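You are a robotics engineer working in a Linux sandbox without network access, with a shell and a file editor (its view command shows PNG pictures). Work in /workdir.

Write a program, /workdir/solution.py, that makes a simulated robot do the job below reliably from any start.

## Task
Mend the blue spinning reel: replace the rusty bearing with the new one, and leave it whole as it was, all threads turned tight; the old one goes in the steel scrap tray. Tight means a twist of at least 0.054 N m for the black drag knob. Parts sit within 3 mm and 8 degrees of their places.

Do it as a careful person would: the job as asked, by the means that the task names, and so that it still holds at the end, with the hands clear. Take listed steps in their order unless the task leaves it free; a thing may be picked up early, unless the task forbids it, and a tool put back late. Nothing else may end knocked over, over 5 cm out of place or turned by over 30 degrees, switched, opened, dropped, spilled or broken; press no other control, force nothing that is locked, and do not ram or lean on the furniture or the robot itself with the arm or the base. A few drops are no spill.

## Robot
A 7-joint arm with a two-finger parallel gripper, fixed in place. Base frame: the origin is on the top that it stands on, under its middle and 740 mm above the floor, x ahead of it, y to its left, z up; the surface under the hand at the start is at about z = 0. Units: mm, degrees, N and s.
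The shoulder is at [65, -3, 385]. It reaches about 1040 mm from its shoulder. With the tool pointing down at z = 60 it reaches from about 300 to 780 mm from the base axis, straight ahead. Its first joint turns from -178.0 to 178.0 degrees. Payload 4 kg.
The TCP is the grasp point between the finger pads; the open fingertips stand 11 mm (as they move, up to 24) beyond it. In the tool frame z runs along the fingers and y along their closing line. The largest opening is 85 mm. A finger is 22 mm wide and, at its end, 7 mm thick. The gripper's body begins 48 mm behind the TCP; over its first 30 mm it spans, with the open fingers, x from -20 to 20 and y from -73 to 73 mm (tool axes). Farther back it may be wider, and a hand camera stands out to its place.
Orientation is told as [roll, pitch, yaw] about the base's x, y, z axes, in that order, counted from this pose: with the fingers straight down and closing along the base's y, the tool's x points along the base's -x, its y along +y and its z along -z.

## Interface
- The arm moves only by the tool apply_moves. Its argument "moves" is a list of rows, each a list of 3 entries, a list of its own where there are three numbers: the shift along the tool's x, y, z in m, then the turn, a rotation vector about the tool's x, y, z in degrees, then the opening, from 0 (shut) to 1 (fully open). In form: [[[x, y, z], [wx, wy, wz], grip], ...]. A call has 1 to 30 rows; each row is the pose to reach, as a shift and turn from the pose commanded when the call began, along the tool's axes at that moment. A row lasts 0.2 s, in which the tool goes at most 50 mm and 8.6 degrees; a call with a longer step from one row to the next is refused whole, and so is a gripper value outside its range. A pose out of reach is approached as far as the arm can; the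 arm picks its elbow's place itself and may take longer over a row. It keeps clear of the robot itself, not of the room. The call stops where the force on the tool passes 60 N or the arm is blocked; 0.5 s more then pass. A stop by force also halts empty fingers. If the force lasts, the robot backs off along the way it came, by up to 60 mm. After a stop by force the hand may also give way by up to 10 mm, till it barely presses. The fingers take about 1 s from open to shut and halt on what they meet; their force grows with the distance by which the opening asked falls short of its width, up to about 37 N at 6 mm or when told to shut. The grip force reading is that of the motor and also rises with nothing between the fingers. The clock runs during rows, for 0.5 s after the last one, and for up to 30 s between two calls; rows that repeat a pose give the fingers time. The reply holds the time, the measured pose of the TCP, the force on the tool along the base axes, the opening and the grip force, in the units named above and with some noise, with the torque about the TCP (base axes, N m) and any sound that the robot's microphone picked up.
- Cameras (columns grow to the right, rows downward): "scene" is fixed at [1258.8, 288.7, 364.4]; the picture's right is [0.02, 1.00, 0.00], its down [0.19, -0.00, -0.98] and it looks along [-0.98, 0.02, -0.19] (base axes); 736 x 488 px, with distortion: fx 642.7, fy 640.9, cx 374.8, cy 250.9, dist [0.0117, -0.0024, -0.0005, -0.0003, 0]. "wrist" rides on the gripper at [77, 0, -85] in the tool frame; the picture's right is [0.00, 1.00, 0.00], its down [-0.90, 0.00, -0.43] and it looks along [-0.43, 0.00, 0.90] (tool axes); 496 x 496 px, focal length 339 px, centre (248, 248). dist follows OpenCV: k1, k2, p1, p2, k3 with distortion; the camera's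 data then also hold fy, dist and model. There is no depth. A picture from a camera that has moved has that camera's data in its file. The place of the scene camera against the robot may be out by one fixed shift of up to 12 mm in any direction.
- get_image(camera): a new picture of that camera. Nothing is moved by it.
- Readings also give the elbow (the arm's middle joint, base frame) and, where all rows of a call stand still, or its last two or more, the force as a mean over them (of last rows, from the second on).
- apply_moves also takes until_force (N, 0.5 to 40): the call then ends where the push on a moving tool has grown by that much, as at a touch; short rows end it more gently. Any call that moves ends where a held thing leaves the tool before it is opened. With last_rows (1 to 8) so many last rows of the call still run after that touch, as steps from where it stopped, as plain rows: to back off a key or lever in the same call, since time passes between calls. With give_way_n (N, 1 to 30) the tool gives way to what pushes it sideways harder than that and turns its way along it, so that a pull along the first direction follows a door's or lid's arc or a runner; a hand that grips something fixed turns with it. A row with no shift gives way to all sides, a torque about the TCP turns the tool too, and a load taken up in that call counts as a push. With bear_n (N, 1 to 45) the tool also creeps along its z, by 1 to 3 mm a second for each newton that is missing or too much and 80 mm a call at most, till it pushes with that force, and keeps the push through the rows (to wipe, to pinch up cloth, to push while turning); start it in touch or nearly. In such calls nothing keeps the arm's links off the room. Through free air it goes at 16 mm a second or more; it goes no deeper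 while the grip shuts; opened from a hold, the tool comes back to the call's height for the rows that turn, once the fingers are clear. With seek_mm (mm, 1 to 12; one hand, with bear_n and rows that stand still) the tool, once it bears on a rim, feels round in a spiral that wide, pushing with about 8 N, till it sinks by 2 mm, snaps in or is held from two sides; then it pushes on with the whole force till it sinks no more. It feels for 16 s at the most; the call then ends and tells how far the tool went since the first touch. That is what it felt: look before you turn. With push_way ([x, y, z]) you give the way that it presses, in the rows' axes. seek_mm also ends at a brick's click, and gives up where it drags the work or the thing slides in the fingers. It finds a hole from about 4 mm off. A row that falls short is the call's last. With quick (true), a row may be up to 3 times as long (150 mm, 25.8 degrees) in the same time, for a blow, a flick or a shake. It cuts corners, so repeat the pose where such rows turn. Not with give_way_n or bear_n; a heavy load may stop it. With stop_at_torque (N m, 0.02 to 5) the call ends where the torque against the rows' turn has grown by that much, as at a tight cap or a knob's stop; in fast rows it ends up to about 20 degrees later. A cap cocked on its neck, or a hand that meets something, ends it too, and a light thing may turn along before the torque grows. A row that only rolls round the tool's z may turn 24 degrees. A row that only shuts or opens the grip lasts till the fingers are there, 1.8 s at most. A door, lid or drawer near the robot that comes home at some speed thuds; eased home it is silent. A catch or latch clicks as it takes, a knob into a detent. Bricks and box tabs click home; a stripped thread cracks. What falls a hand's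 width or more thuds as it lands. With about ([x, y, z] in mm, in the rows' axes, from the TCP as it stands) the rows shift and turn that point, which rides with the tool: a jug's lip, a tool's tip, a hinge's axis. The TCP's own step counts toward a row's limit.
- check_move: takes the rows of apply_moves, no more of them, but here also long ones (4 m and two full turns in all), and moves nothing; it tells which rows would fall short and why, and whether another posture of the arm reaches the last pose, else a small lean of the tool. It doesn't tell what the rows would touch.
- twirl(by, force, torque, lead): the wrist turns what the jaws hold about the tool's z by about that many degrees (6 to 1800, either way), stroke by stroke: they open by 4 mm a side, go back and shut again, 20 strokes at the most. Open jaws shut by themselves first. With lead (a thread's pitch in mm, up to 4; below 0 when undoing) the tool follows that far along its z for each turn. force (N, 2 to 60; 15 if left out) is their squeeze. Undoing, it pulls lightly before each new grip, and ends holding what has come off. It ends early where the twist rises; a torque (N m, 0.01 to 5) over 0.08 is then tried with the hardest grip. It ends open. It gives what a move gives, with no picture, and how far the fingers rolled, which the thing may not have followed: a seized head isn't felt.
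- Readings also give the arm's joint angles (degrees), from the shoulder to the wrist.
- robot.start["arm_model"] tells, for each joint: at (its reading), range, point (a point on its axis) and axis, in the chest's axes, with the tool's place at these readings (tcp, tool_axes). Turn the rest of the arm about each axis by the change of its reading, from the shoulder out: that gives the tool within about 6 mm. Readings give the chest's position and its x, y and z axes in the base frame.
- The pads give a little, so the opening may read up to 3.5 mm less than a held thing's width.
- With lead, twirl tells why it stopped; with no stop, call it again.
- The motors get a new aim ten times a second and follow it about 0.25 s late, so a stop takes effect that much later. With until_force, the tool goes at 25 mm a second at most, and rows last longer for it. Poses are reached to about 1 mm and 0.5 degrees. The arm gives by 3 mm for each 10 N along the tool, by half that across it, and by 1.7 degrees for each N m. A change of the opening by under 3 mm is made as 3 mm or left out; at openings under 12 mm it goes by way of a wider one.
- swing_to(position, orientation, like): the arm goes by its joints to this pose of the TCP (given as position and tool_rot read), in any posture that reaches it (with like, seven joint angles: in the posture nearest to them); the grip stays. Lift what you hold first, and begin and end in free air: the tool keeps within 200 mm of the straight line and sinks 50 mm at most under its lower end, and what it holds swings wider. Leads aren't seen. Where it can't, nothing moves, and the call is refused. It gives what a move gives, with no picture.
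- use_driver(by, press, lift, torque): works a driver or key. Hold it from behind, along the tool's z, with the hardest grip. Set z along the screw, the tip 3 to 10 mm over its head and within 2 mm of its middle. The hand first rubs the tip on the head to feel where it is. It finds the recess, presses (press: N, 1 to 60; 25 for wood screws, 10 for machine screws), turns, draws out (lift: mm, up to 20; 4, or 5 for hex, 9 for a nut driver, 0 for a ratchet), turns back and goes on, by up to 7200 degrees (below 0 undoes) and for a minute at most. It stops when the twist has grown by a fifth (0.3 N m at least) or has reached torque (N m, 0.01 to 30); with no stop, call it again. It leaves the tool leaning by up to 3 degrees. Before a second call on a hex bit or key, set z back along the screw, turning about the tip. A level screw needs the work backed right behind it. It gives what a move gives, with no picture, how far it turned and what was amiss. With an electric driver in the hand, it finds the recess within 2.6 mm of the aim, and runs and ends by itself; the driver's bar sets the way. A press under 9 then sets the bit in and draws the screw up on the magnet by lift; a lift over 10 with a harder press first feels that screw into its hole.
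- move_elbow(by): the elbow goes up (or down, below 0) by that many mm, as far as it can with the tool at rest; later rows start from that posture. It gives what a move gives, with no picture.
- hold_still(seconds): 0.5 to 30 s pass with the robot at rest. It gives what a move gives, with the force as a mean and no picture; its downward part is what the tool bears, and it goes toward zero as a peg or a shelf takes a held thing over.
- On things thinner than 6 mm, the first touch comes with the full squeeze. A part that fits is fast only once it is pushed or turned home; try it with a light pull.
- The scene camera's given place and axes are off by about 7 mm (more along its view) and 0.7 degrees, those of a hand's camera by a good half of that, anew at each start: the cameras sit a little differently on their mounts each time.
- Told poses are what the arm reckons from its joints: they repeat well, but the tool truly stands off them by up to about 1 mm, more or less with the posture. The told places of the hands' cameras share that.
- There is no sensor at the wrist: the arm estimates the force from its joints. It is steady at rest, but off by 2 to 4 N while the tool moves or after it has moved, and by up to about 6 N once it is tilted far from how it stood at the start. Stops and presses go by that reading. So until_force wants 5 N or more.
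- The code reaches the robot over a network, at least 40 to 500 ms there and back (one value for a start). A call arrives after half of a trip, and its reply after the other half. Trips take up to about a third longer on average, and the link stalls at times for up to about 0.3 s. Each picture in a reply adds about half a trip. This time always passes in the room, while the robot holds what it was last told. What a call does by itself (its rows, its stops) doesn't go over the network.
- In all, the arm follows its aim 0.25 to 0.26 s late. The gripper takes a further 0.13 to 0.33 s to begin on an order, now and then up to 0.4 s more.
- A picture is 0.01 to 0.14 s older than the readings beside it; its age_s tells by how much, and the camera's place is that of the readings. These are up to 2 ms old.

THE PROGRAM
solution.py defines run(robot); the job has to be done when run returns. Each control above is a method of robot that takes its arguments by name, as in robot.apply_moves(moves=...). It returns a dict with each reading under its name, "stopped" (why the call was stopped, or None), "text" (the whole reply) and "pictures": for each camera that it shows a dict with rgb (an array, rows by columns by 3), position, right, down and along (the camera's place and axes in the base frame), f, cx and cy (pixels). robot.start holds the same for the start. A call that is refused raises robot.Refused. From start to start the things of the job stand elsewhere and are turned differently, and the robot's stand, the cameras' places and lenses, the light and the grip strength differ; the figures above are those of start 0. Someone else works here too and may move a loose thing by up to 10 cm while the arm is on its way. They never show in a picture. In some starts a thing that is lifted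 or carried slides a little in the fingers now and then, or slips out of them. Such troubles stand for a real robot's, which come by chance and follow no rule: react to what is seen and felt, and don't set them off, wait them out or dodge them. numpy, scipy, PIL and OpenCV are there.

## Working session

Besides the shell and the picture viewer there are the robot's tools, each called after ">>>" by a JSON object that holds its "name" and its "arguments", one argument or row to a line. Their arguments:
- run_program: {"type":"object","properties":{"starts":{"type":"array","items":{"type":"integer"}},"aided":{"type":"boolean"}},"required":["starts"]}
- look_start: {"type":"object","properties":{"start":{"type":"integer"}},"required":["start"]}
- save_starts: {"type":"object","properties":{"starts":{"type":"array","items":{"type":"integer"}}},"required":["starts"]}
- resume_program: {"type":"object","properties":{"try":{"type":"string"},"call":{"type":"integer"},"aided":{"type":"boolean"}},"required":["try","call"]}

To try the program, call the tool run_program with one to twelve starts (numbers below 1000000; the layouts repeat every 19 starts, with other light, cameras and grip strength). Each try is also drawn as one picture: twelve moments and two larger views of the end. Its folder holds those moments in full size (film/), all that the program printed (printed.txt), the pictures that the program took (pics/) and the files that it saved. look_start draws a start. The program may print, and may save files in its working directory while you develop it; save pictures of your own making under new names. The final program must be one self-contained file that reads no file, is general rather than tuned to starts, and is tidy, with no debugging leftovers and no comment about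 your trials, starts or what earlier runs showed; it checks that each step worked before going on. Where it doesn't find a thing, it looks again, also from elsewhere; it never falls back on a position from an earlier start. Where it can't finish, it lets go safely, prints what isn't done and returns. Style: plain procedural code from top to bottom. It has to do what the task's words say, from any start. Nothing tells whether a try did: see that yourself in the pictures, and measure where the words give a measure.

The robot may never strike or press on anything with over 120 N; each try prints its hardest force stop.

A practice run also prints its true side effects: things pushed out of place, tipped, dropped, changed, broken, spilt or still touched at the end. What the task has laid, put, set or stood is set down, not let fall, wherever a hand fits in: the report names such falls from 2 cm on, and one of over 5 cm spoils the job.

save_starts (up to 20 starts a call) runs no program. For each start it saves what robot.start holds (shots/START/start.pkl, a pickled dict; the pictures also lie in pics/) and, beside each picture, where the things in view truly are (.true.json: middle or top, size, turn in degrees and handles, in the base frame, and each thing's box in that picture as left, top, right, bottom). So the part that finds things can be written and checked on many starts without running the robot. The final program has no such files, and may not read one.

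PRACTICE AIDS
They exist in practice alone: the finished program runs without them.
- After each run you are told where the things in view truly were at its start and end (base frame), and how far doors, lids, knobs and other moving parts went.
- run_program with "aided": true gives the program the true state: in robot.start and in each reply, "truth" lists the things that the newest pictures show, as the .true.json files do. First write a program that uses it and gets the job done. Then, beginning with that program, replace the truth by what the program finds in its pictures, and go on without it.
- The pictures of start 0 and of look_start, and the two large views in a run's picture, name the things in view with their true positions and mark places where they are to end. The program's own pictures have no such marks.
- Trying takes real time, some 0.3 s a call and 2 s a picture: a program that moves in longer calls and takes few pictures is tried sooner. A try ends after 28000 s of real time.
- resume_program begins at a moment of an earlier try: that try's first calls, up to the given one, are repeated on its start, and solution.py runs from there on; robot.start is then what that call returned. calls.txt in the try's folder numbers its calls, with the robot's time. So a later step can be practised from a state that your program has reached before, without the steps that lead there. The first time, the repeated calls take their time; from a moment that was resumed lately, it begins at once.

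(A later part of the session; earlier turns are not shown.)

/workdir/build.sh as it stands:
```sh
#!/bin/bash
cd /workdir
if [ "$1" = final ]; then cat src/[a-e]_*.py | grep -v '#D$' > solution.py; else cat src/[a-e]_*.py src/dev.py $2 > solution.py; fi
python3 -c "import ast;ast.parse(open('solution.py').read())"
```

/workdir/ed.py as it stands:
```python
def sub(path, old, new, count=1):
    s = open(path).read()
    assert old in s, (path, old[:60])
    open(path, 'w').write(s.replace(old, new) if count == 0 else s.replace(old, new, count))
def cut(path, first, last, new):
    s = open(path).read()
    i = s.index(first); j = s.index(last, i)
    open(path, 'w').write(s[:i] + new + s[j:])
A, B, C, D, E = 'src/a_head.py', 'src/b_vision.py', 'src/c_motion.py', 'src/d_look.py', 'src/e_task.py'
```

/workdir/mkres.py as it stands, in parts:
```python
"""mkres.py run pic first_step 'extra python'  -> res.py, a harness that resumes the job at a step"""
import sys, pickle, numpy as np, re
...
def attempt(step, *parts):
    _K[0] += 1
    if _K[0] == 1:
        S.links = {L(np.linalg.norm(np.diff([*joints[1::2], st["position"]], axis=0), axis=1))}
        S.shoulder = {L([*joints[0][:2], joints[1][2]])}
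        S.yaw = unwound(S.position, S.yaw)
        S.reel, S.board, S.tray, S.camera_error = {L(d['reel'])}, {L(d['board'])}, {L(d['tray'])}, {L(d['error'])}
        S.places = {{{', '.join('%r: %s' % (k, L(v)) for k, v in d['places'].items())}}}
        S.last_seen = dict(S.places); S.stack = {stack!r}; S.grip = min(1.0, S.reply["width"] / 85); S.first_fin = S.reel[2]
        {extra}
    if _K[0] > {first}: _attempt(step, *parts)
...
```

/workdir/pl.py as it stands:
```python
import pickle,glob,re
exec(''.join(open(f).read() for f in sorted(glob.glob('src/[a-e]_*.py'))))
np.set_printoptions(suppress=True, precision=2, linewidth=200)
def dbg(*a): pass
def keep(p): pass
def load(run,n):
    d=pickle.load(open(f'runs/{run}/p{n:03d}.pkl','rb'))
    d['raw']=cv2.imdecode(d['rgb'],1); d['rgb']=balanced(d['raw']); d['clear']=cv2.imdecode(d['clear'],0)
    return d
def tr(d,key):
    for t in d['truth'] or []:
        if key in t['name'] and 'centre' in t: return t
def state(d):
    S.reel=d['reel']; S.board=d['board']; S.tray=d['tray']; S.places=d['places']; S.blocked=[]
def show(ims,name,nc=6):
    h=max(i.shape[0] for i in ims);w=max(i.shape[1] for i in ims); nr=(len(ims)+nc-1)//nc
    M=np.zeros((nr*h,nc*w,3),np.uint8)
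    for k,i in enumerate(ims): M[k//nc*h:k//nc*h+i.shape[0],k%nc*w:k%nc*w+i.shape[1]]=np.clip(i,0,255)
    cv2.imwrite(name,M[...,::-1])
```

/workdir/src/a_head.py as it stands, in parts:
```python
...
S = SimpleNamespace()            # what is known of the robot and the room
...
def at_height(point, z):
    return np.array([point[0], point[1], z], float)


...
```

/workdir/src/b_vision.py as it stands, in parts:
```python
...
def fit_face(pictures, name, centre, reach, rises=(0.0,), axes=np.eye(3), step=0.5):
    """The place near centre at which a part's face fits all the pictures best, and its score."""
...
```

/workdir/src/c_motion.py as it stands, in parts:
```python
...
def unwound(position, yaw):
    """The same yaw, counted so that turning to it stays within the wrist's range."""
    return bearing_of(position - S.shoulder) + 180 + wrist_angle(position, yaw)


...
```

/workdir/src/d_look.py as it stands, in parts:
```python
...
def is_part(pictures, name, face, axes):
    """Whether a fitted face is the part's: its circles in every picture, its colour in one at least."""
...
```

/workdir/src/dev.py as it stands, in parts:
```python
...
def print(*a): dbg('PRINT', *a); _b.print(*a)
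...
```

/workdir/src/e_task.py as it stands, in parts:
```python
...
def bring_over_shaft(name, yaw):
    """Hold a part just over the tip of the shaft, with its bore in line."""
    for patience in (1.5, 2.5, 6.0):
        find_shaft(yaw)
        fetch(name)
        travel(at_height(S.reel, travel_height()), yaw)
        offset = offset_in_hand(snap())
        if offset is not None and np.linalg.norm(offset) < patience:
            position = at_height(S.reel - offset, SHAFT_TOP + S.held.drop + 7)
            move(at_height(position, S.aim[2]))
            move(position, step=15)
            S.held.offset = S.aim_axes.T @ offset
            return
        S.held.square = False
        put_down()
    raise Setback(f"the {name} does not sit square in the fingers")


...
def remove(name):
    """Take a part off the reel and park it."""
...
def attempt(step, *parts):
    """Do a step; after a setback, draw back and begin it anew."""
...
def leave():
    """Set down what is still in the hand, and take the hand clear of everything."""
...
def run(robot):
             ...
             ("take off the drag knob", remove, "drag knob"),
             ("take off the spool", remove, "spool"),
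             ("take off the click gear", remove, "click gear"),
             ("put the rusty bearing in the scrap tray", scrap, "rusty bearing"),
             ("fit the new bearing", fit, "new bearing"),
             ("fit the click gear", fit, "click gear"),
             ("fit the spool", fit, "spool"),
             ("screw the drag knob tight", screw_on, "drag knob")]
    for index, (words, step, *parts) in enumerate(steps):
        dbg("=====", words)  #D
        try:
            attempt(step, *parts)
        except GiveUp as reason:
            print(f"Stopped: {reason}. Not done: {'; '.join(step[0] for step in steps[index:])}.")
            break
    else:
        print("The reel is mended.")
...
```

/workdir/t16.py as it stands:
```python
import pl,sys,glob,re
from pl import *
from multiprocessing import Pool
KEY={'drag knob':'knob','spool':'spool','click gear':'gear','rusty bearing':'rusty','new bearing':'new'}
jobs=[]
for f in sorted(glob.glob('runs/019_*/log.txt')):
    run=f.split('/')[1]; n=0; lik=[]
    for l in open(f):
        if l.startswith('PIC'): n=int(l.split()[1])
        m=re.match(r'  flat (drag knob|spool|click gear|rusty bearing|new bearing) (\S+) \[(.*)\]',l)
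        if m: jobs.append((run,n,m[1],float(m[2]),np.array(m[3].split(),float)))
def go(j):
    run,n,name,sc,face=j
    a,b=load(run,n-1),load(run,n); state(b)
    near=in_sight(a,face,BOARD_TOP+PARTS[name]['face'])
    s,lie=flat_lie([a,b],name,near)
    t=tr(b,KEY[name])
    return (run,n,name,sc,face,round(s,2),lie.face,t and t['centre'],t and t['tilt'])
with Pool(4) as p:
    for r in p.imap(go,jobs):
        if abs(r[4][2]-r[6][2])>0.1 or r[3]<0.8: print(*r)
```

```bash
cd /workdir && cat > fix.py <<'EOF'
from ed import *
cut(E, '    for index, (words, step, *parts) in enumerate(steps):', '    leave()', '''    undone = [words for words, *_ in steps]
    for words, step, *parts in steps:
        dbg("=====", words)  #D
        try:
            attempt(step, *parts)
            undone.remove(words)
        except GiveUp as reason:
            print(f"Could not {words}: {reason}.")
            if step is not scrap or S.stack or S.held:       # with the shaft bare, the reel can still be built up
                break
''')
sub(E, '''                break
    leave()''', '''                break
    leave()
    print(f"Not done: {'; '.join(undone)}." if undone else "The reel is mended.")''')
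sub('mkres.py', '''        S.yaw = unwound(S.position, S.yaw)
''', '')
EOF
python3 fix.py && tail -32 src/e_task.py && ./build.sh && python3 lint.py | grep -v "unused local"; cat > t21.py <<'EOF'
from pl import *
import pl
pl.dbg=print
for n,name,z in ((17,'spool',169.5),(20,'spool',169.5),(15,'drag knob',174)):
    d=load('020_start35',n); state(d)
    s,f=fit_face([d],name,at_height(S.reel,z),14); print(s,is_part([d],name,f,np.eye(3)))
d=load('020_start35',17); show([d['raw'],d['rgb']],'m.png',2)
EOF
python3 t21.py; python3 t16.py
```

```text
    joints = np.array(robot.start["arm_model"]["point"]) + robot.start["chest position"]
    S.__dict__.clear()
    S.__dict__.update(
        robot=robot, grip=1.0, held=None, camera_error=np.zeros(6),
        shoulder=at_height(joints[0], joints[1][2]),
        links=np.linalg.norm(np.diff([*joints[1::2], robot.start["position"]], axis=0), axis=1),
        board=None, reel=None, tray=None, tray_is_stale=False, blocked=[], places={}, last_seen={},
        parked_at={}, failed_grips=[], entry=None, first_fin=None, lost=None, rise=0.0,
        stack=["rusty bearing", "click gear", "spool", "drag knob"])
    take_in(robot.start, as_aim=True)

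    steps = [("find the reel, the tray and the new bearing", survey),
             ("take off the drag knob", remove, "drag knob"),
             ("take off the spool", remove, "spool"),
             ("take off the click gear", remove, "click gear"),
             ("put the rusty bearing in the scrap tray", scrap, "rusty bearing"),
             ("fit the new bearing", fit, "new bearing"),
             ("fit the click gear", fit, "click gear"),
             ("fit the spool", fit, "spool"),
             ("screw the drag knob tight", screw_on, "drag knob")]
    undone = [words for words, *_ in steps]
    for words, step, *parts in steps:
        dbg("=====", words)  #D
        try:
            attempt(step, *parts)
            undone.remove(words)
        except GiveUp as reason:
            print(f"Could not {words}: {reason}.")
            if step is not scrap or S.stack or S.held:       # with the shaft bare, the reel can still be built up
                break
    leave()
    print(f"Not done: {'; '.join(undone)}." if undone else "The reel is mended.")
unused []
S attrs not initialised ['__dict__', 'aim', 'aim_axes', 'axes', 'lean', 'position', 'reply', 'yaw']
long lines [1548, 1550, 1560, 1561, 1563]
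  is_part spool [490.16 366.79 169.5 ] [0. 0. 1.] [0.48] [0.63]
0.7874097037916534 True
  is_part spool [489.93 366.91 169.5 ] [0. 0. 1.] [0.49] [0.63]
0.8039882327063614 True
  is_part drag knob [489.58 366.16 174.  ] [0. 0. 1.] [0.69] [0.55]
0.9382837064681623 True
019_start13 13 new bearing 0.5 [368.23 515.02   9.  ] 0.5 [368.24 515.02   9.  ] [370.0, 514.0, 11.0] 52
019_start13 30 new bearing 0.44 [367.65 514.14  16.5 ] 0.45 [368.36 514.15   9.  ] [369.0, 514.0, 10.0] 52
019_start23 13 new bearing 0.75 [687.51  62.95  23.  ] 0.75 [687.51  62.98  23.  ] [687.0, 63.0, 18.0] 0
019_start25 52 drag knob 0.77 [540.93 142.74  19.  ] 0.77 [540.94 142.77  19.  ] [541.0, 143.0, 22.0] 0
019_start26 52 drag knob 0.75 [660.04  -4.27   5.  ] 0.75 [660.8   -4.21  19.  ] [662.0, -5.0, 22.0] 0
019_start26 58 drag knob 0.72 [660.13  -4.03  10.5 ] 0.72 [660.66  -4.33  19.  ] [662.0, -5.0, 22.0] 0
019_start26 64 drag knob 0.77 [660.81  -4.2   19.  ] 0.76 [660.81  -4.2   19.  ] [662.0, -5.0, 22.0] 0
019_start32 13 new bearing 0.67 [369.01 516.2    9.  ] 0.68 [369.01 516.23   9.  ] [370.0, 514.0, 11.0] 52
019_start32 30 new bearing 0.44 [368.93 519.21   9.  ] 0.45 [368.93 519.17   9.  ] [370.0, 514.0, 10.0] 53
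019_start36 68 drag knob 0.77 [540.24 140.99  19.  ] 0.78 [540.24 140.98  19.  ] [540.0, 141.0, 22.0] 0
```

View /workdir/m.png

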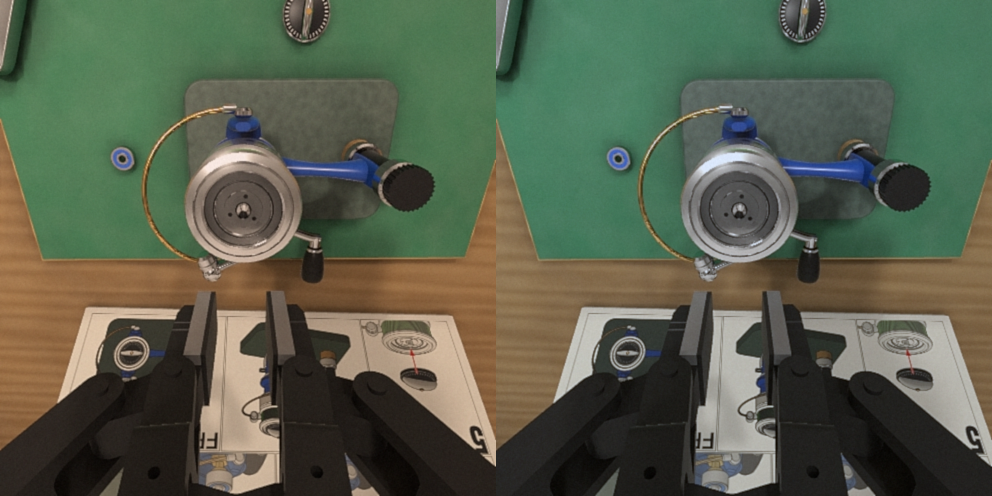

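```bash
cd /workdir && for s in 27 29 30 31 33 34 38 39 40; do echo "--- $s"; grep -E "^(in hand|PRINT|seated|height on|knob touch|  slanted|  toppled|REFUSED)|>>" runs/020_start$s/log.txt | grep -v -E "touch$|torque grew" | cut -c1-110 | sed 's/  */ /g' | tr '\n' ';' ; echo; done
```

```text
--- 27
in hand new bearing 1.17 [ 0.31 0.4 -0. ];seated new bearing 0.10;height on shaft new bearing [-0.3 0.16 -1. ] 1.05 0.51;in hand click gear 0.98 [-0.98 0.45 -0. ];seated click gear -0.20;height on shaft click gear [0.16 0.04 1. ] 1.02 0.07;in hand spool 0.65 [ 0.01 0.21 -0. ];seated spool -0.10;height on shaft spool [-0.27 0.44 -1. ] 0.77 0.14;in hand drag knob 0.46 [-0.95 0.31 0. ];knob touch 173.80;PRINT The drag knob is tight: 0.53 N m.;height on shaft drag knob [ 0.39 -0.63 1. ] 0.98 0.51;PRINT The reel is mended.;
--- 29
in hand new bearing 1.18 [ 1.11 -0.01 0. ];seated new bearing 0.10;height on shaft new bearing [ 0.31 -0.97 -2. ] 1.01 0.55;in hand click gear 0.90 [0.75 0.07 0. ];seated click gear 0.10;height on shaft click gear [-0.1 -0.47 -2. ] 0.95 0.10;in hand spool 0.54 [-0.07 -0.12 0. ];seated spool -0.20;height on shaft spool [ 0.05 -1. -2. ] 0.71 0.08;in hand drag knob 0.40 [ 0.58 0.79 -0. ];knob touch 174.20;PRINT The drag knob is tight: 0.49 N m.;height on shaft drag knob [0.44 0.14 1. ] 0.86 0.50;PRINT The reel is mended.;
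--- 30
in hand new bearing 1.17 [ 0.87 -0.97 0. ];seated new bearing 0.30;height on shaft new bearing [-0.48 0.33 -2. ] 1.00 0.53;in hand click gear 0.91 [ 0.11 -0.53 0. ];seated click gear 0.10;height on shaft click gear [-0.11 -0.15 0. ] 0.98 0.09;PRINT the spool is no longer where it was; trying again;in hand spool 0.62 [ 0.9 -0.65 0. ];seated spool 0.00;height on shaft spool [-0.96 0.82 -2. ] 0.72 0.10;in hand drag knob 0.46 [ 0.62 -1.2 -0.01];knob touch 174.10;PRINT The drag knob is tight: 0.50 N m.;height on shaft drag knob [-0.56 -0.46 -1. ] 0.91 0.49;PRINT The reel is mended.;
--- 31
in hand new bearing 1.20 [-0.84 -0. 0. ];seated new bearing 0.10;height on shaft new bearing [ 0.35 0.55 -1. ] 1.05 0.55;in hand click gear 0.96 [-0.06 0.13 0. ]; >> the tool went since the first touch: [-0.6, -0.7, 0.1] | stopped in row 3: it sank and bears again, or;seated click gear -0.10;height on shaft click gear [-0.46 -0.37 -2. ] 1.07 0.08;in hand spool 0.68 [ 0.28 -0.56 -0. ];seated spool 0.00;height on shaft spool [-1.05 0.39 -2. ] 0.80 0.14;in hand drag knob 0.45 [ 0.7 0.36 -0. ];knob touch 174.20;PRINT The drag knob is tight: 0.64 N m.;height on shaft drag knob [ 0.33 0.04 -1. ] 0.96 0.47;PRINT The reel is mended.;
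--- 33
in hand new bearing 1.22 [ 0.52 -0.07 0. ];seated new bearing 0.20;height on shaft new bearing [-0.51 0.16 0. ] 1.04 0.49;in hand click gear 0.96 [ 0.5 -0.64 0. ];seated click gear -0.10;height on shaft click gear [-0.15 -0.14 -1. ] 0.98 0.06;PRINT the spool is no longer where it was; trying again;in hand spool 0.66 [ 0.73 -0.08 -0. ];seated spool -0.10;height on shaft spool [-0.92 0.58 -1. ] 0.76 0.10;in hand drag knob 0.48 [ 0.72 -0.07 -0. ];knob touch 174.20;PRINT The drag knob is tight: 0.58 N m.;height on shaft drag knob [-0.14 0.05 0. ] 0.99 0.45;PRINT The reel is mended.;
--- 34
in hand new bearing 1.23 [-0.95 -1.47 0.01];in hand new bearing 1.23 [-0.84 -1.35 0.01];seated new bearing 0.20;height on shaft new bearing [-0.32 -0.34 -2. ] 1.04 0.51;in hand click gear 0.96 [ 0.25 -0.69 -0. ];seated click gear 0.10;height on shaft click gear [-0.1 0.63 0. ] 1.02 0.08;in hand spool 0.67 [ 0.75 -1.34 0.01];in hand spool 0.67 [ 0.07 -1.34 0. ];seated spool -0.40;height on shaft spool [-0.58 0.04 0. ] 0.78 0.11;in hand drag knob 0.46 [ 0.55 -0.66 -0. ];knob touch 174.20;PRINT The drag knob is tight: 0.37 N m.;height on shaft drag knob [1.17 0.49 1. ] 0.96 0.44;PRINT The reel is mended.;
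--- 38
in hand new bearing 1.20 [ 0.65 1.05 -0. ];seated new bearing 0.20;height on shaft new bearing [-0.51 0.57 -1. ] 1.02 0.53;in hand click gear 0.94 [ 0.83 1.15 -0. ];seated click gear -0.20;height on shaft click gear [ 0.47 -0.12 0. ] 1.02 0.06;in hand spool 0.63 [ 0.19 0.82 -0. ];seated spool -0.20;height on shaft spool [-0.46 0.8 -2. ] 0.74 0.08;in hand drag knob 0.55 [ 1.1 0.21 -0. ];knob touch 173.70;PRINT The drag knob is tight: 0.51 N m.;height on shaft drag knob [-0.26 -0.58 0. ] 0.91 0.42;PRINT The reel is mended.;
--- 39
in hand new bearing 1.14 [-0.73 0.51 0. ];seated new bearing -1.20;height on shaft new bearing [ 0.01 -0.07 -2. ] 1.06 0.54;in hand click gear 0.96 [0.05 0.73 0. ];seated click gear -0.10;height on shaft click gear [-0.01 -0.92 -1. ] 1.00 0.08;in hand spool 0.66 [0.72 0.57 0. ];seated spool -0.50;height on shaft spool [ 0.61 -0.61 -2. ] 0.74 0.08;in hand drag knob 0.46 [0.76 1.33 0. ];in hand drag knob 0.49 [ 1.11 0.93 -0.01];knob touch 174.00;PRINT The drag knob is tight: 0.44 N m.;height on shaft drag knob [0.36 0.28 0. ] 0.94 0.51;PRINT The reel is mended.;
--- 40
in hand new bearing 1.22 [-0.4 0.35 -0. ];seated new bearing 0.30;height on shaft new bearing [ 0.13 0.41 -1. ] 1.06 0.54;in hand click gear 0.96 [-0.19 0.31 -0. ];seated click gear 0.10;height on shaft click gear [-0.43 0.03 -1. ] 1.00 0.09;in hand spool 0.66 [ 1.93 0.14 -0.01];in hand spool 0.65 [-0.6 -0.02 0. ];seated spool -0.40;height on shaft spool [ 0.09 0.5 -1. ] 0.74 0.08;in hand drag knob 0.49 [ 1.18 -0.55 -0.01];knob touch 174.00;PRINT The drag knob is tight: 0.53 N m.;height on shaft drag knob [-0.46 -0.33 0. ] 0.92 0.45;PRINT The reel is mended.;
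```

```bash
cd /workdir && cat > fix.py <<'EOF'
from ed import *
sub(E, "if offset is not None and np.linalg.norm(offset) < patience:", "if offset is not None and np.linalg.norm(offset @ S.axes * (1, 0.5, 0)) < patience:")
EOF
python3 fix.py && ./build.sh && cp -r src src_v021
```

```text
(no output)
```

>>> {"name": "run_program", "arguments": {
  "starts": [42,43,44,45,46,47,51,54,55,56,60,72]
}}

```text
start 42: the program ran to its end; ended at 610 s after 326 calls; force stops 0; side effects: none; picture: runs/021_start42/film.png
truly, at the start (base frame, mm): new bearing middle [687.0, 63.0, 18.0], turned -144.0 degrees; spool with green line middle [548.0, 103.0, 148.0], turned 45.0 degrees; black drag knob middle [548.0, 103.0, 177.0], turned 45.0 degrees; scrap top [672.0, 229.0, 18.0], turned -136.0 degrees; blue spinning reel middle [510.0, 93.0, 94.0], turned 45.0 degrees; reel service board middle [552.0, 85.0, 7.0], turned 45.0 degrees; steel scrap tray middle [672.0, 229.0, 24.0], turned -136.0 degrees; spinning reel leaflet middle [421.0, 348.0, 133.0], turned 55.0 degrees
truly, at the end (base frame, mm): spool with green line middle [548.0, 103.0, 148.0], turned 45.0 degrees; black drag knob middle [548.0, 103.0, 177.0], turned 47.0 degrees; rusty bearing middle [674.0, 230.0, 22.0], turned 44.0 degrees; scrap top [672.0, 229.0, 18.0], turned -136.0 degrees; blue spinning reel middle [509.0, 94.0, 94.0], turned 45.0 degrees; reel service board middle [551.0, 85.0, 7.0], turned 45.0 degrees; spinning reel leaflet middle [421.0, 348.0, 133.0], turned 55.0 degrees; steel scrap tray middle [672.0, 229.0, 24.0], turned -136.0 degrees
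The drag knob is tight: 0.63 N m.
The reel is mended.

start 43: the program ran to its end; ended at 650 s after 348 calls; force stops 0; side effects: none; picture: runs/021_start43/film.png
truly, at the start (base frame, mm): new bearing middle [706.0, -288.0, 18.0], turned -119.0 degrees; spool with green line middle [510.0, -165.0, 148.0], turned 0.0 degrees; black drag knob middle [510.0, -165.0, 177.0], turned 0.0 degrees; scrap top [660.0, -145.0, 18.0], turned 0.0 degrees
truly, at the end (base frame, mm): spool with green line middle [509.0, -165.0, 148.0], turned 0.0 degrees; black drag knob middle [509.0, -165.0, 177.0], turned 2.0 degrees; rusty bearing middle [659.0, -143.0, 22.0], turned -15.0 degrees; scrap top [660.0, -145.0, 18.0], turned 0.0 degrees; blue spinning reel middle [476.0, -144.0, 94.0], turned 0.0 degrees; reel service board middle [500.0, -180.0, 7.0], turned 0.0 degrees; spinning reel leaflet middle [469.0, 116.0, 133.0], turned -4.0 degrees; steel scrap tray middle [660.0, -145.0, 24.0], turned 0.0 degrees
the click gear slipped out of the fingers; trying again
The drag knob is tight: 0.33 N m.
The reel is mended.

start 44: the program ran to its end; ended at 557 s after 338 calls; force stops 0; side effects: none; picture: runs/021_start44/film.png
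truly, at the start (base frame, mm): new bearing middle [619.0, 327.0, 18.0], turned 10.0 degrees; spool with green line middle [477.0, 244.0, 148.0], turned 45.0 degrees; black drag knob middle [477.0, 244.0, 177.0], turned 45.0 degrees; scrap top [711.0, 288.0, 18.0], turned -79.0 degrees; spinning reel leaflet middle [329.0, 476.0, 133.0], turned 56.0 degrees
truly, at the end (base frame, mm): spool with green line middle [475.0, 246.0, 148.0], turned 46.0 degrees; black drag knob middle [476.0, 245.0, 177.0], turned 48.0 degrees; rusty bearing middle [705.0, 289.0, 22.0], turned 105.0 degrees; scrap top [710.0, 288.0, 18.0], turned -79.0 degrees; blue spinning reel middle [438.0, 235.0, 94.0], turned 46.0 degrees; reel service board middle [480.0, 226.0, 7.0], turned 45.0 degrees; spinning reel leaflet middle [329.0, 476.0, 133.0], turned 56.0 degrees; steel scrap tray middle [710.0, 288.0, 24.0], turned -79.0 degrees
the new bearing slipped out of the fingers; trying again
The drag knob is tight: 0.41 N m.
The reel is mended.

start 45: the program ran to its end; ended at 557 s after 330 calls; force stops 0; side effects: none; picture: runs/021_start45/film.png
truly, at the start (base frame, mm): new bearing middle [759.0, 75.0, 18.0], turned 105.0 degrees; spool with green line middle [619.0, 103.0, 148.0], turned 45.0 degrees; black drag knob middle [619.0, 103.0, 177.0], turned 45.0 degrees; scrap top [711.0, 206.0, 18.0], turned -178.0 degrees
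truly, at the end (base frame, mm): spool with green line middle [621.0, 102.0, 148.0], turned 44.0 degrees; black drag knob middle [620.0, 103.0, 177.0], turned 48.0 degrees; rusty bearing middle [712.0, 205.0, 22.0], turned 0.0 degrees; scrap top [712.0, 206.0, 18.0], turned -178.0 degrees; blue spinning reel middle [582.0, 93.0, 94.0], turned 45.0 degrees; reel service board middle [623.0, 85.0, 7.0], turned 45.0 degrees; spinning reel leaflet middle [431.0, 310.0, 133.0], turned 37.0 degrees; steel scrap tray middle [712.0, 206.0, 24.0], turned -178.0 degrees
The drag knob is tight: 0.38 N m.
The reel is mended.

start 46: the program ran to its end; ended at 676 s after 352 calls; force stops 0; side effects: none; picture: runs/021_start46/film.png
truly, at the start (base frame, mm): new bearing middle [287.0, 424.0, 18.0], turned -35.0 degrees; spool with green line middle [490.0, 365.0, 148.0], turned 180.0 degrees; black drag knob middle [490.0, 365.0, 177.0], turned -180.0 degrees; scrap top [340.0, 345.0, 18.0], turned -180.0 degrees; spinning reel leaflet middle [409.0, 125.0, 133.0], turned -175.0 degrees
truly, at the end (base frame, mm): spool with green line middle [490.0, 366.0, 148.0], turned -180.0 degrees; black drag knob middle [490.0, 365.0, 177.0], turned 1.0 degrees; rusty bearing middle [339.0, 341.0, 22.0], turned 180.0 degrees; scrap top [340.0, 345.0, 18.0], turned 180.0 degrees; blue spinning reel middle [524.0, 345.0, 94.0], turned 180.0 degrees; steel scrap tray middle [340.0, 345.0, 24.0], turned 180.0 degrees; reel service board middle [500.0, 380.0, 7.0], turned 180.0 degrees; spinning reel leaflet middle [409.0, 125.0, 133.0], turned -175.0 degrees
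The drag knob is tight: 0.49 N m.
The reel is mended.

start 47: the program ran to its end; ended at 689 s after 430 calls; force stops 0; side effects: none; picture: runs/021_start47/film.png
truly, at the start (base frame, mm): new bearing middle [650.0, 80.0, 18.0], turned -85.0 degrees; spool with green line middle [583.0, 138.0, 148.0], turned 45.0 degrees; black drag knob middle [583.0, 138.0, 177.0], turned 45.0 degrees; scrap top [801.0, 219.0, 18.0], turned 146.0 degrees; spinning reel leaflet middle [342.0, 290.0, 133.0], turned 40.0 degrees; blue spinning reel middle [545.0, 128.0, 94.0], turned 45.0 degrees
truly, at the end (base frame, mm): spool with green line middle [584.0, 138.0, 148.0], turned 47.0 degrees; black drag knob middle [584.0, 138.0, 177.0], turned -134.0 degrees; scrap top [804.0, 221.0, 17.0], turned 146.0 degrees; blue spinning reel middle [546.0, 129.0, 94.0], turned 45.0 degrees; reel service board middle [587.0, 121.0, 7.0], turned 45.0 degrees; spinning reel leaflet middle [342.0, 290.0, 133.0], turned 40.0 degrees; steel scrap tray middle [805.0, 222.0, 23.0], turned 146.0 degrees
the drag knob slipped out of the fingers; trying again
the new bearing is no longer where it was; trying again
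The drag knob is tight: 0.50 N m.
The reel is mended.

start 51: the program ran to its end; ended at 765 s after 437 calls; force stops 0; side effects: none; picture: runs/021_start51/film.png
truly, at the start (base frame, mm): new bearing middle [370.0, 514.0, 11.0], turned 155.0 degrees; spool with green line middle [490.0, 365.0, 148.0], turned 180.0 degrees; black drag knob middle [490.0, 365.0, 177.0], turned 180.0 degrees; scrap top [361.0, 384.0, 18.0], turned 5.0 degrees; spinning reel leaflet middle [544.0, 104.0, 133.0], turned -179.0 degrees
truly, at the end (base frame, mm): spool with green line middle [490.0, 364.0, 148.0], turned 180.0 degrees; black drag knob middle [490.0, 365.0, 177.0], turned 1.0 degrees; rusty bearing middle [361.0, 383.0, 22.0], turned -150.0 degrees; scrap top [361.0, 384.0, 18.0], turned 5.0 degrees; blue spinning reel middle [524.0, 345.0, 94.0], turned -180.0 degrees; steel scrap tray middle [361.0, 384.0, 24.0], turned 5.0 degrees; reel service board middle [500.0, 380.0, 7.0], turned 180.0 degrees; spinning reel leaflet middle [544.0, 104.0, 133.0], turned -179.0 degrees
the fingers met something beside the new bearing; trying again
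the new bearing is no longer where it was; trying again
the new bearing is no longer where it was; trying again
the new bearing is no longer where it was; trying again
the fingers met something beside the new bearing; trying again
The drag knob is tight: 0.56 N m.
The reel is mended.

start 54: the program ran to its end; ended at 799 s after 488 calls; force stops 0; side effects: none; picture: runs/021_start54/film.png
truly, at the start (base frame, mm): new bearing middle [384.0, 361.0, 18.0], turned -19.0 degrees; spool with green line middle [490.0, 365.0, 148.0], turned 180.0 degrees; black drag knob middle [490.0, 365.0, 177.0], turned 180.0 degrees; scrap top [283.0, 478.0, 18.0], turned -27.0 degrees; spinning reel leaflet middle [517.0, 89.0, 133.0], turned 178.0 degrees
truly, at the end (base frame, mm): spool with green line middle [489.0, 364.0, 148.0], turned -180.0 degrees; black drag knob middle [489.0, 365.0, 177.0], turned -1.0 degrees; rusty bearing middle [289.0, 485.0, 22.0], turned 150.0 degrees; scrap top [282.0, 478.0, 18.0], turned -27.0 degrees; blue spinning reel middle [523.0, 344.0, 94.0], turned 180.0 degrees; reel service board middle [499.0, 380.0, 7.0], turned 180.0 degrees; steel scrap tray middle [282.0, 478.0, 24.0], turned -27.0 degrees; spinning reel leaflet middle [517.0, 89.0, 133.0], turned 178.0 degrees
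the fingers closed to 0.0 mm and missed the new bearing; trying again
The drag knob is tight: 0.42 N m.
The reel is mended.

start 55: the program ran to its end; ended at 558 s after 337 calls; force stops 0; side effects: none; picture: runs/021_start55/film.png
truly, at the start (base frame, mm): new bearing middle [695.0, 230.0, 4.0], turned 16.0 degrees; spool with green line middle [477.0, 244.0, 148.0], turned 45.0 degrees; black drag knob middle [477.0, 244.0, 177.0], turned 45.0 degrees; scrap top [569.0, 364.0, 18.0], turned 45.0 degrees; blue spinning reel middle [439.0, 234.0, 94.0], turned 45.0 degrees; reel service board middle [481.0, 226.0, 7.0], turned 45.0 degrees; steel scrap tray middle [569.0, 364.0, 24.0], turned 45.0 degrees; spinning reel leaflet middle [311.0, 466.0, 133.0], turned 42.0 degrees
truly, at the end (base frame, mm): spool with green line middle [479.0, 243.0, 148.0], turned 45.0 degrees; black drag knob middle [478.0, 244.0, 177.0], turned 49.0 degrees; blue spinning reel middle [440.0, 235.0, 94.0], turned 45.0 degrees; reel service board middle [481.0, 226.0, 7.0], turned 45.0 degrees; spinning reel leaflet middle [311.0, 466.0, 133.0], turned 42.0 degrees; steel scrap tray middle [570.0, 364.0, 24.0], turned 45.0 degrees
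the new bearing is no longer where it was; trying again
The drag knob is tight: 0.32 N m.
The reel is mended.

start 56: the program ran to its end; ended at 642 s after 384 calls; force stops 0; side effects: none; picture: runs/021_start56/film.png
truly, at the start (base frame, mm): new bearing middle [364.0, 534.0, 4.0], turned -161.0 degrees; spool with green line middle [490.0, 365.0, 148.0], turned 180.0 degrees; black drag knob middle [490.0, 365.0, 177.0], turned 180.0 degrees; scrap top [448.0, 506.0, 18.0], turned -168.0 degrees
truly, at the end (base frame, mm): spool with green line middle [490.0, 366.0, 148.0], turned 180.0 degrees; black drag knob middle [490.0, 365.0, 177.0], turned 1.0 degrees; rusty bearing middle [452.0, 506.0, 22.0], turned -166.0 degrees; scrap top [448.0, 510.0, 17.0], turned -168.0 degrees; blue spinning reel middle [524.0, 345.0, 94.0], turned 180.0 degrees; reel service board middle [500.0, 380.0, 7.0], turned 180.0 degrees; steel scrap tray middle [448.0, 512.0, 23.0], turned -168.0 degrees; spinning reel leaflet middle [581.0, 84.0, 133.0], turned 173.0 degrees
The drag knob is tight: 0.35 N m.
The reel is mended.

start 60: the program ran to its end; ended at 701 s after 417 calls; force stops 0; side effects: none; picture: runs/021_start60/film.png
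truly, at the start (base frame, mm): new bearing middle [808.0, 165.0, 18.0], turned 43.0 degrees; spool with green line middle [619.0, 103.0, 148.0], turned 45.0 degrees; black drag knob middle [619.0, 103.0, 177.0], turned 45.0 degrees; scrap top [768.0, 41.0, 16.0], turned -141.0 degrees
truly, at the end (base frame, mm): spool with green line middle [617.0, 103.0, 148.0], turned 5.0 degrees; black drag knob middle [618.0, 103.0, 177.0], turned 47.0 degrees; rusty bearing middle [765.0, 39.0, 20.0], turned 46.0 degrees; scrap top [769.0, 40.0, 15.0], turned -140.0 degrees; blue spinning reel middle [580.0, 93.0, 94.0], turned 45.0 degrees; reel service board middle [622.0, 85.0, 7.0], turned 45.0 degrees; steel scrap tray middle [770.0, 39.0, 21.0], turned -140.0 degrees; spinning reel leaflet middle [502.0, 345.0, 133.0], turned 47.0 degrees
the spool slipped out of the fingers; trying again
The drag knob is tight: 0.36 N m.
The reel is mended.

start 72: the program ran to its end; ended at 697 s after 429 calls; force stops 0; side effects: none; picture: runs/021_start72/film.png
truly, at the start (base frame, mm): new bearing middle [686.0, 115.0, 18.0], turned 18.0 degrees; spool with green line middle [583.0, 138.0, 148.0], turned 45.0 degrees; black drag knob middle [583.0, 138.0, 177.0], turned 45.0 degrees; scrap top [698.0, 240.0, 18.0], turned 64.0 degrees; blue spinning reel middle [545.0, 128.0, 94.0], turned 45.0 degrees; reel service board middle [587.0, 120.0, 7.0], turned 45.0 degrees
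truly, at the end (base frame, mm): spool with green line middle [582.0, 137.0, 148.0], turned 45.0 degrees; black drag knob middle [583.0, 137.0, 177.0], turned 48.0 degrees; rusty bearing middle [696.0, 241.0, 22.0], turned 60.0 degrees; scrap top [698.0, 239.0, 18.0], turned 64.0 degrees; blue spinning reel middle [545.0, 128.0, 94.0], turned 45.0 degrees; reel service board middle [587.0, 120.0, 7.0], turned 45.0 degrees; spinning reel leaflet middle [434.0, 357.0, 133.0], turned 47.0 degrees; steel scrap tray middle [698.0, 239.0, 24.0], turned 64.0 degrees
the click gear is no longer where it was; trying again
the drag knob slipped out of the fingers; trying again
The drag knob is tight: 0.53 N m.
The reel is mended.
```

```bash
cd /workdir; for s in 47 55; do echo "--- $s"; sed -n '/put the rusty/,/fit the new/p' runs/021_start$s/log.txt | grep -v -E "^   \.|touch$" | cut -c1-160; done; echo; echo "--- 51"; sed -n '/fit the new/,/fit the click/p' runs/021_start51/log.txt | cut -c1-200 | grep -v -E "^   \. apply [0-9]+  "
```

```text
--- 47
===== put the rusty bearing in the scrap tray
PIC 25 
tray 0.99 [804.43 222.3  150.  ]
PIC 26 
  is_part rusty bearing [584.86 138.7  137.  ] [0. 0. 1.] [0.52] [0.65]
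tray pose [796.66 208.85  43.17] offset=[-2.77 -4.8  20.67] yaw=60.00 lean=-15 slide=0.00 bite=3.00 room=9.42 cost=24.65
PIC 27 
tray near 0.92 [804.99 225.13 140.  ]
PIC 28 
  likely rusty bearing 0.85 [820.53 235.1   23.  ]
PIC 29 
  flat rusty bearing 0.90 [825.61 237.77  13.  ]
  is_part rusty bearing [826.81 239.06   9.  ] [0. 0. 1.] [0.49 0.54] [0.77 0.74]
PIC 30 
tray 0.92 [804.4  222.24 140.  ]
===== fit the new bearing
--- 55
===== put the rusty bearing in the scrap tray
PIC 20 
tray 0.99 [569.09 365.96  50.  ]
PIC 21 
  is_part rusty bearing [478.09 243.45 137.  ] [0. 0. 1.] [0.51] [0.62]
tray pose [569.09 365.96  43.9 ] offset=[ 0.   0.  21.4] yaw=135.00 lean=0 slide=0.00 bite=3.00 room=9.57 cost=10.86
PIC 22 
tray near 0.97 [570.6  363.54  50.  ]
PIC 23 
  likely rusty bearing 0.93 [569.83 368.16  23.  ]
PIC 24 
  flat rusty bearing 1.06 [569.77 368.05  21.  ]
  is_part rusty bearing [571.29 366.47  27.  ] [0. 0. 1.] [0.54 0.74] [0.46 0.58]
PIC 25 
tray 0.95 [569.45 366.67  50.  ]
===== fit the new bearing

--- 51
===== fit the new bearing
PIC 28 
  is_part collar [490.39 366.36 128.  ] [0. 0. 1.] [0.67] [0.64]
PIC 29 
  likely new bearing 0.61 [368.79 517.09  23.  ]
  likely new bearing 0.48 [360.82 383.09  23.  ]
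PIC 30 
  flat new bearing 0.91 [369.19 516.81   9.  ]
  is_part new bearing [369.15 516.85   9.  ] [0. 0. 1.] [0.43 0.87] [0.39 0.82]
grasp new bearing offset=[ 0.   0.  21.4] yaw=270.00 lean=0.00 slide=0.00 bite=3.00 room=3.44 cost=35.64 hold=4.50 width=19.70 opening=32.00 square=True
PIC 31 
  again [ 0.36 -1.07  0.  ]
  is_part new bearing [369.52 515.78   9.  ] [0. 0. 1.] [0.81 0.79] [0.83 0.65]
   . apply 11 {'until_force': 7.0} 320.20 (726) [369.8, 515.4, 38.4] [0.1, -0.2, -90.1] F [0.3, -0.2, 1.5] Tz 0.04 w 30.80 j [61, 5, 35]
PIC 32 
  again [ 0.32 -0.15  0.  ]
  is_part new bearing [369.83 515.63   9.  ] [0. 0. 1.] [0.73 0.79] [0.58 0.8 ]
   . apply 4 {'until_force': 7.0} 321.90 (732) [370.0, 515.2, 37.3] [0.0, -0.2, -90.1] F [0.4, -0.9, 1.9] Tz 0.04 w 30.80 j [61, 4, 35]
     >> stopped in row 3: touch
   . apply 3 {'until_force': 7.0} 323.10 (736) [370.2, 515.2, 37.3] [0.0, -0.2, -90.1] F [1.2, -1.0, 2.6] Tz 0.03 w 30.80 j [61, 4, 35]
     >> stopped in row 3: touch
PRINT the fingers met something beside the new bearing; trying again
PIC 33 
tray 0.95 [360.11 383.81  10.  ]
PIC 34 
  is_part collar [490.4  366.33 128.  ] [0. 0. 1.] [0.67] [0.64]
PIC 35 
  likely new bearing 0.61 [368.76 517.35  23.  ]
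  likely new bearing 0.48 [360.65 383.35  23.  ]
PIC 36 
  flat new bearing 0.93 [368.98 517.5   11.  ]
  is_part new bearing [369.01 516.7    9.  ] [0. 0. 1.] [0.42 0.87] [0.41 0.8 ]
grasp new bearing offset=[-0.03  0.15 23.42] yaw=100.00 lean=-15.00 slide=6.21 bite=1.82 room=6.75 cost=74.34 hold=4.50 width=19.70 opening=32.00 square=False
PIC 37 
  again [-0.18 -2.51  0.  ]
  is_part new bearing [368.84 514.19   9.  ] [0. 0. 1.] [0.21 0.58] [0.   0.22]
PRINT the new bearing is no longer where it was; trying again
PIC 38 
  is_part collar [490.51 366.33 128.  ] [0. 0. 1.] [0.67] [0.64]
PIC 39 
  likely new bearing 0.61 [368.63 517.2   23.  ]
  likely new bearing 0.48 [360.51 383.2   23.  ]
PIC 40 
  flat new bearing 0.92 [369.14 517.78  11.  ]
  is_part new bearing [369.14 516.95   9.  ] [0. 0. 1.] [0.41 0.88] [0.39 0.81]
grasp new bearing offset=[ 0.   0.  21.4] yaw=90.00 lean=0.00 slide=0.00 bite=3.00 room=3.82 cost=67.53 hold=4.50 width=19.70 opening=32.00 square=True
PIC 41 
  again [ 0.02 -2.63  0.  ]
  is_part new bearing [369.16 514.32   9.  ] [0. 0. 1.] [0.23 0.57] [0.05 0.18]
PRINT the new bearing is no longer where it was; trying again
PIC 42 
  is_part collar [490.42 366.27 128.  ] [0. 0. 1.] [0.66] [0.65]
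PIC 43 
  likely new bearing 0.61 [368.74 516.45  23.  ]
  likely new bearing 0.48 [360.64 383.45  23.  ]
PIC 44 
  flat new bearing 0.92 [369.04 517.62  11.  ]
  is_part new bearing [369.05 516.81   9.  ] [0. 0. 1.] [0.46 0.86] [0.39 0.82]
grasp new bearing offset=[ 0.   0.  21.4] yaw=90.00 lean=0.00 slide=0.00 bite=3.00 room=3.26 cost=73.11 hold=4.50 width=19.70 opening=32.00 square=True
PIC 45 
  again [-0.09 -2.32  0.  ]
  is_part new bearing [368.96 514.49   9.  ] [0. 0. 1.] [0.23 0.6 ] [0.03 0.26]
   . apply 11 {'until_force': 7.0} 389.80 (832) [368.6, 514.4, 37.8] [-0.1, -0.1, 90.1] F [0.2, -0.4, 2.4] Tz 0.07 w 30.80 j [74, 32, -124]
PIC 46 
  again [ 0.05 -1.4   0.  ]
  is_part new bearing [369.01 513.09   9.  ] [0. 0. 1.] [0.25 0.23] [ 0.   -0.04]
PRINT the new bearing is no longer where it was; trying again
PIC 47 
  is_part collar [490.38 366.35 128.  ] [0. 0. 1.] [0.68] [0.64]
PIC 48 
  likely new bearing 0.61 [368.95 516.31  23.  ]
  likely new bearing 0.48 [360.55 383.31  23.  ]
PIC 49 
  flat new bearing 0.91 [369.19 518.24  13.  ]
  is_part new bearing [369.23 516.55   9.  ] [0. 0. 1.] [0.39 0.87] [0.41 0.81]
grasp new bearing offset=[-0.03  0.15 23.42] yaw=100.00 lean=-15.00 slide=6.21 bite=1.82 room=6.14 cost=75.56 hold=4.50 width=19.70 opening=32.00 square=False
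PIC 50 
  again [ 0.1  -2.28  0.  ]
  is_part new bearing [369.33 514.27   9.  ] [0. 0. 1.] [0.2  0.61] [0.   0.27]
   . apply 11 {'until_force': 7.0} 417.00 (863) [369.6, 511.9, 40.0] [-0.3, -15.1, 99.8] F [0.7, -0.6, 0.4] Tz -0.01 w 30.80 j [62, 15, -95]
PIC 51 
   . apply 4 {'until_force': 7.0} 418.50 (868) [370.1, 512.3, 39.6] [-0.3, -15.1, 99.8] F [0.8, -0.4, 2.2] Tz -0.03 w 30.80 j [62, 15, -95]
     >> stopped in row 3: touch
   . apply 3 {'until_force': 7.0} 419.80 (871) [370.2, 511.7, 39.4] [-0.2, -15.0, 99.8] F [0.4, -1.2, 2.9] Tz -0.01 w 31.20 j [62, 15, -95]
     >> stopped in row 3: touch
PRINT the fingers met something beside the new bearing; trying again
PIC 52 
tray 0.96 [361.9 383.7  10. ]
PIC 53 
  is_part collar [490.41 366.48 128.  ] [0. 0. 1.] [0.67] [0.66]
PIC 54 
  likely new bearing 0.61 [368.71 518.05  23.  ]
  likely new bearing 0.48 [360.73 383.05  23.  ]
PIC 55 
  flat new bearing 0.92 [369.09 516.69   9.  ]
  is_part new bearing [369.08 516.7    9.  ] [0. 0. 1.] [0.42 0.88] [0.39 0.82]
grasp new bearing offset=[-0.03  0.15 23.42] yaw=280.00 lean=15.00 slide=-6.21 bite=1.82 room=6.76 cost=91.79 hold=4.50 width=19.70 opening=32.00 square=False
PIC 56 
  again [0.67 0.42 0.  ]
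  is_part new bearing [369.75 517.12   9.  ] [0. 0. 1.] [0.58 0.84] [0.74 0.73]
   . apply 11 {'until_force': 7.0} 445.10 (899) [370.0, 514.4, 39.7] [0.0, 14.9, -80.1] F [0.1, -0.9, 1.8] Tz -0.02 w 30.80 j [45, -15, 46]
PIC 57 
  again [ 0.34 -0.63  0.  ]
  is_part new bearing [370.1 516.5   9. ] [0. 0. 1.] [0.76 0.55] [0.93 0.7 ]
   . apply 4 {'until_force': 7.0} 446.90 (902) [369.3, 517.2, 27.8] [0.0, 14.9, -80.1] F [0.5, -0.5, 1.9] Tz -0.02 w 30.80 j [45, -14, 46]
   . apply 1 {'until_force': 7.0} 449.30 (906) [369.0, 517.4, 29.8] [0.0, 15.0, -80.1] F [1.2, -0.4, 1.4] Tz 0.06 w 19.20 j [45, -14, 46]
   . apply 13 {'until_force': 9.0} 452.60 (910) [371.4, 504.0, 78.4] [0.0, 15.0, -80.1] F [0.2, -0.5, -0.3] Tz -0.15 w 19.20 j [43, -16, 46]
spot new bearing [650.9  333.36  14.  ] offset=[-0.03  0.15 23.42] yaw=280.00 lean=15.00 slide=-6.21 bite=1.82 room=16.44 cost=0.00
PIC 58 
  taken 0 1789
   . apply 12 {'until_force': 8.0} 465.60 (928) [649.8, 333.4, 55.0] [-0.1, 15.1, -80.0] F [0.9, -2.0, 1.2] Tz 0.06 w 19.20 j [16, -16, 78]
   . apply 15 {'until_force': 5.5} 468.90 (934) [650.3, 333.3, 41.5] [-0.1, 15.1, -80.1] F [0.2, -0.7, 2.3] Tz -0.06 w 19.20 j [16, -16, 78]
     >> stopped in row 13: touch
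PIC 59 
  likely new bearing 1.04 [652.18 324.08  23.  ]
PIC 60 
  flat new bearing 1.21 [652.04 324.13  23.  ]
  is_part new bearing [652.04 324.13  23.  ] [0. 0. 1.] [0.84 0.86] [0.77 0.8 ]
grasp new bearing offset=[ 0.   0.  21.4] yaw=279.93 lean=0.00 slide=0.00 bite=3.00 room=11.00 cost=9.60 hold=4.50 width=19.70 opening=32.00 square=True
PIC 61 
  again [0.54 0.19 0.  ]
  is_part new bearing [652.58 324.32  23.  ] [0. 0. 1.] [0.84 0.8 ] [0.93 0.71]
   . apply 11 {'until_force': 7.0} 485.80 (955) [652.8, 323.7, 51.5] [0.0, -0.1, -80.0] F [0.7, -1.4, 2.5] Tz 0.10 w 33.20 j [25, -10, 67]
PIC 62 
  again [0.24 0.27 0.  ]
  is_part new bearing [652.82 324.58  23.  ] [0. 0. 1.] [0.86 0.82] [0.95 0.89]
   . apply 4 {'until_force': 7.0} 487.60 (957) [652.7, 323.6, 39.3] [0.0, -0.1, -80.0] F [1.2, -0.2, 1.9] Tz 0.05 w 33.20 j [25, -10, 67]
PIC 63 
in hand new bearing 1.14 [1.03 0.88 0.01]
   . apply 11 {'until_force': 5.5} 501.30 (983) [489.6, 365.5, 191.2] [0.2, 0.2, -89.1] F [1.6, 1.9, 4.8] Tz -0.08 w 19.20 j [36, -8, 45]
   . apply 9 {'until_force': 6.0} 503.80 (991) [489.4, 365.4, 155.9] [0.2, 0.1, -89.1] F [1.0, 3.0, 4.2] Tz 0.07 w 19.20 j [36, -8, 45]
   . apply 5 {'until_force': 5.5} 505.60 (996) [489.8, 365.6, 153.7] [0.1, 0.0, -89.1] F [0.2, 0.8, 3.2] Tz 0.03 w 19.20 j [36, -8, 45]
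     >> stopped in row 5: touch
seated new bearing 0.20
PIC 64 
PIC 65 
height on shaft new bearing [-0.59 -0.92 -2.  ] 1.07 0.55
  is_part new bearing [489.82 365.56 135.  ] [0. 0. 1.] [0.62 0.73] [0.7 0.9]
===== fit the click gear
```

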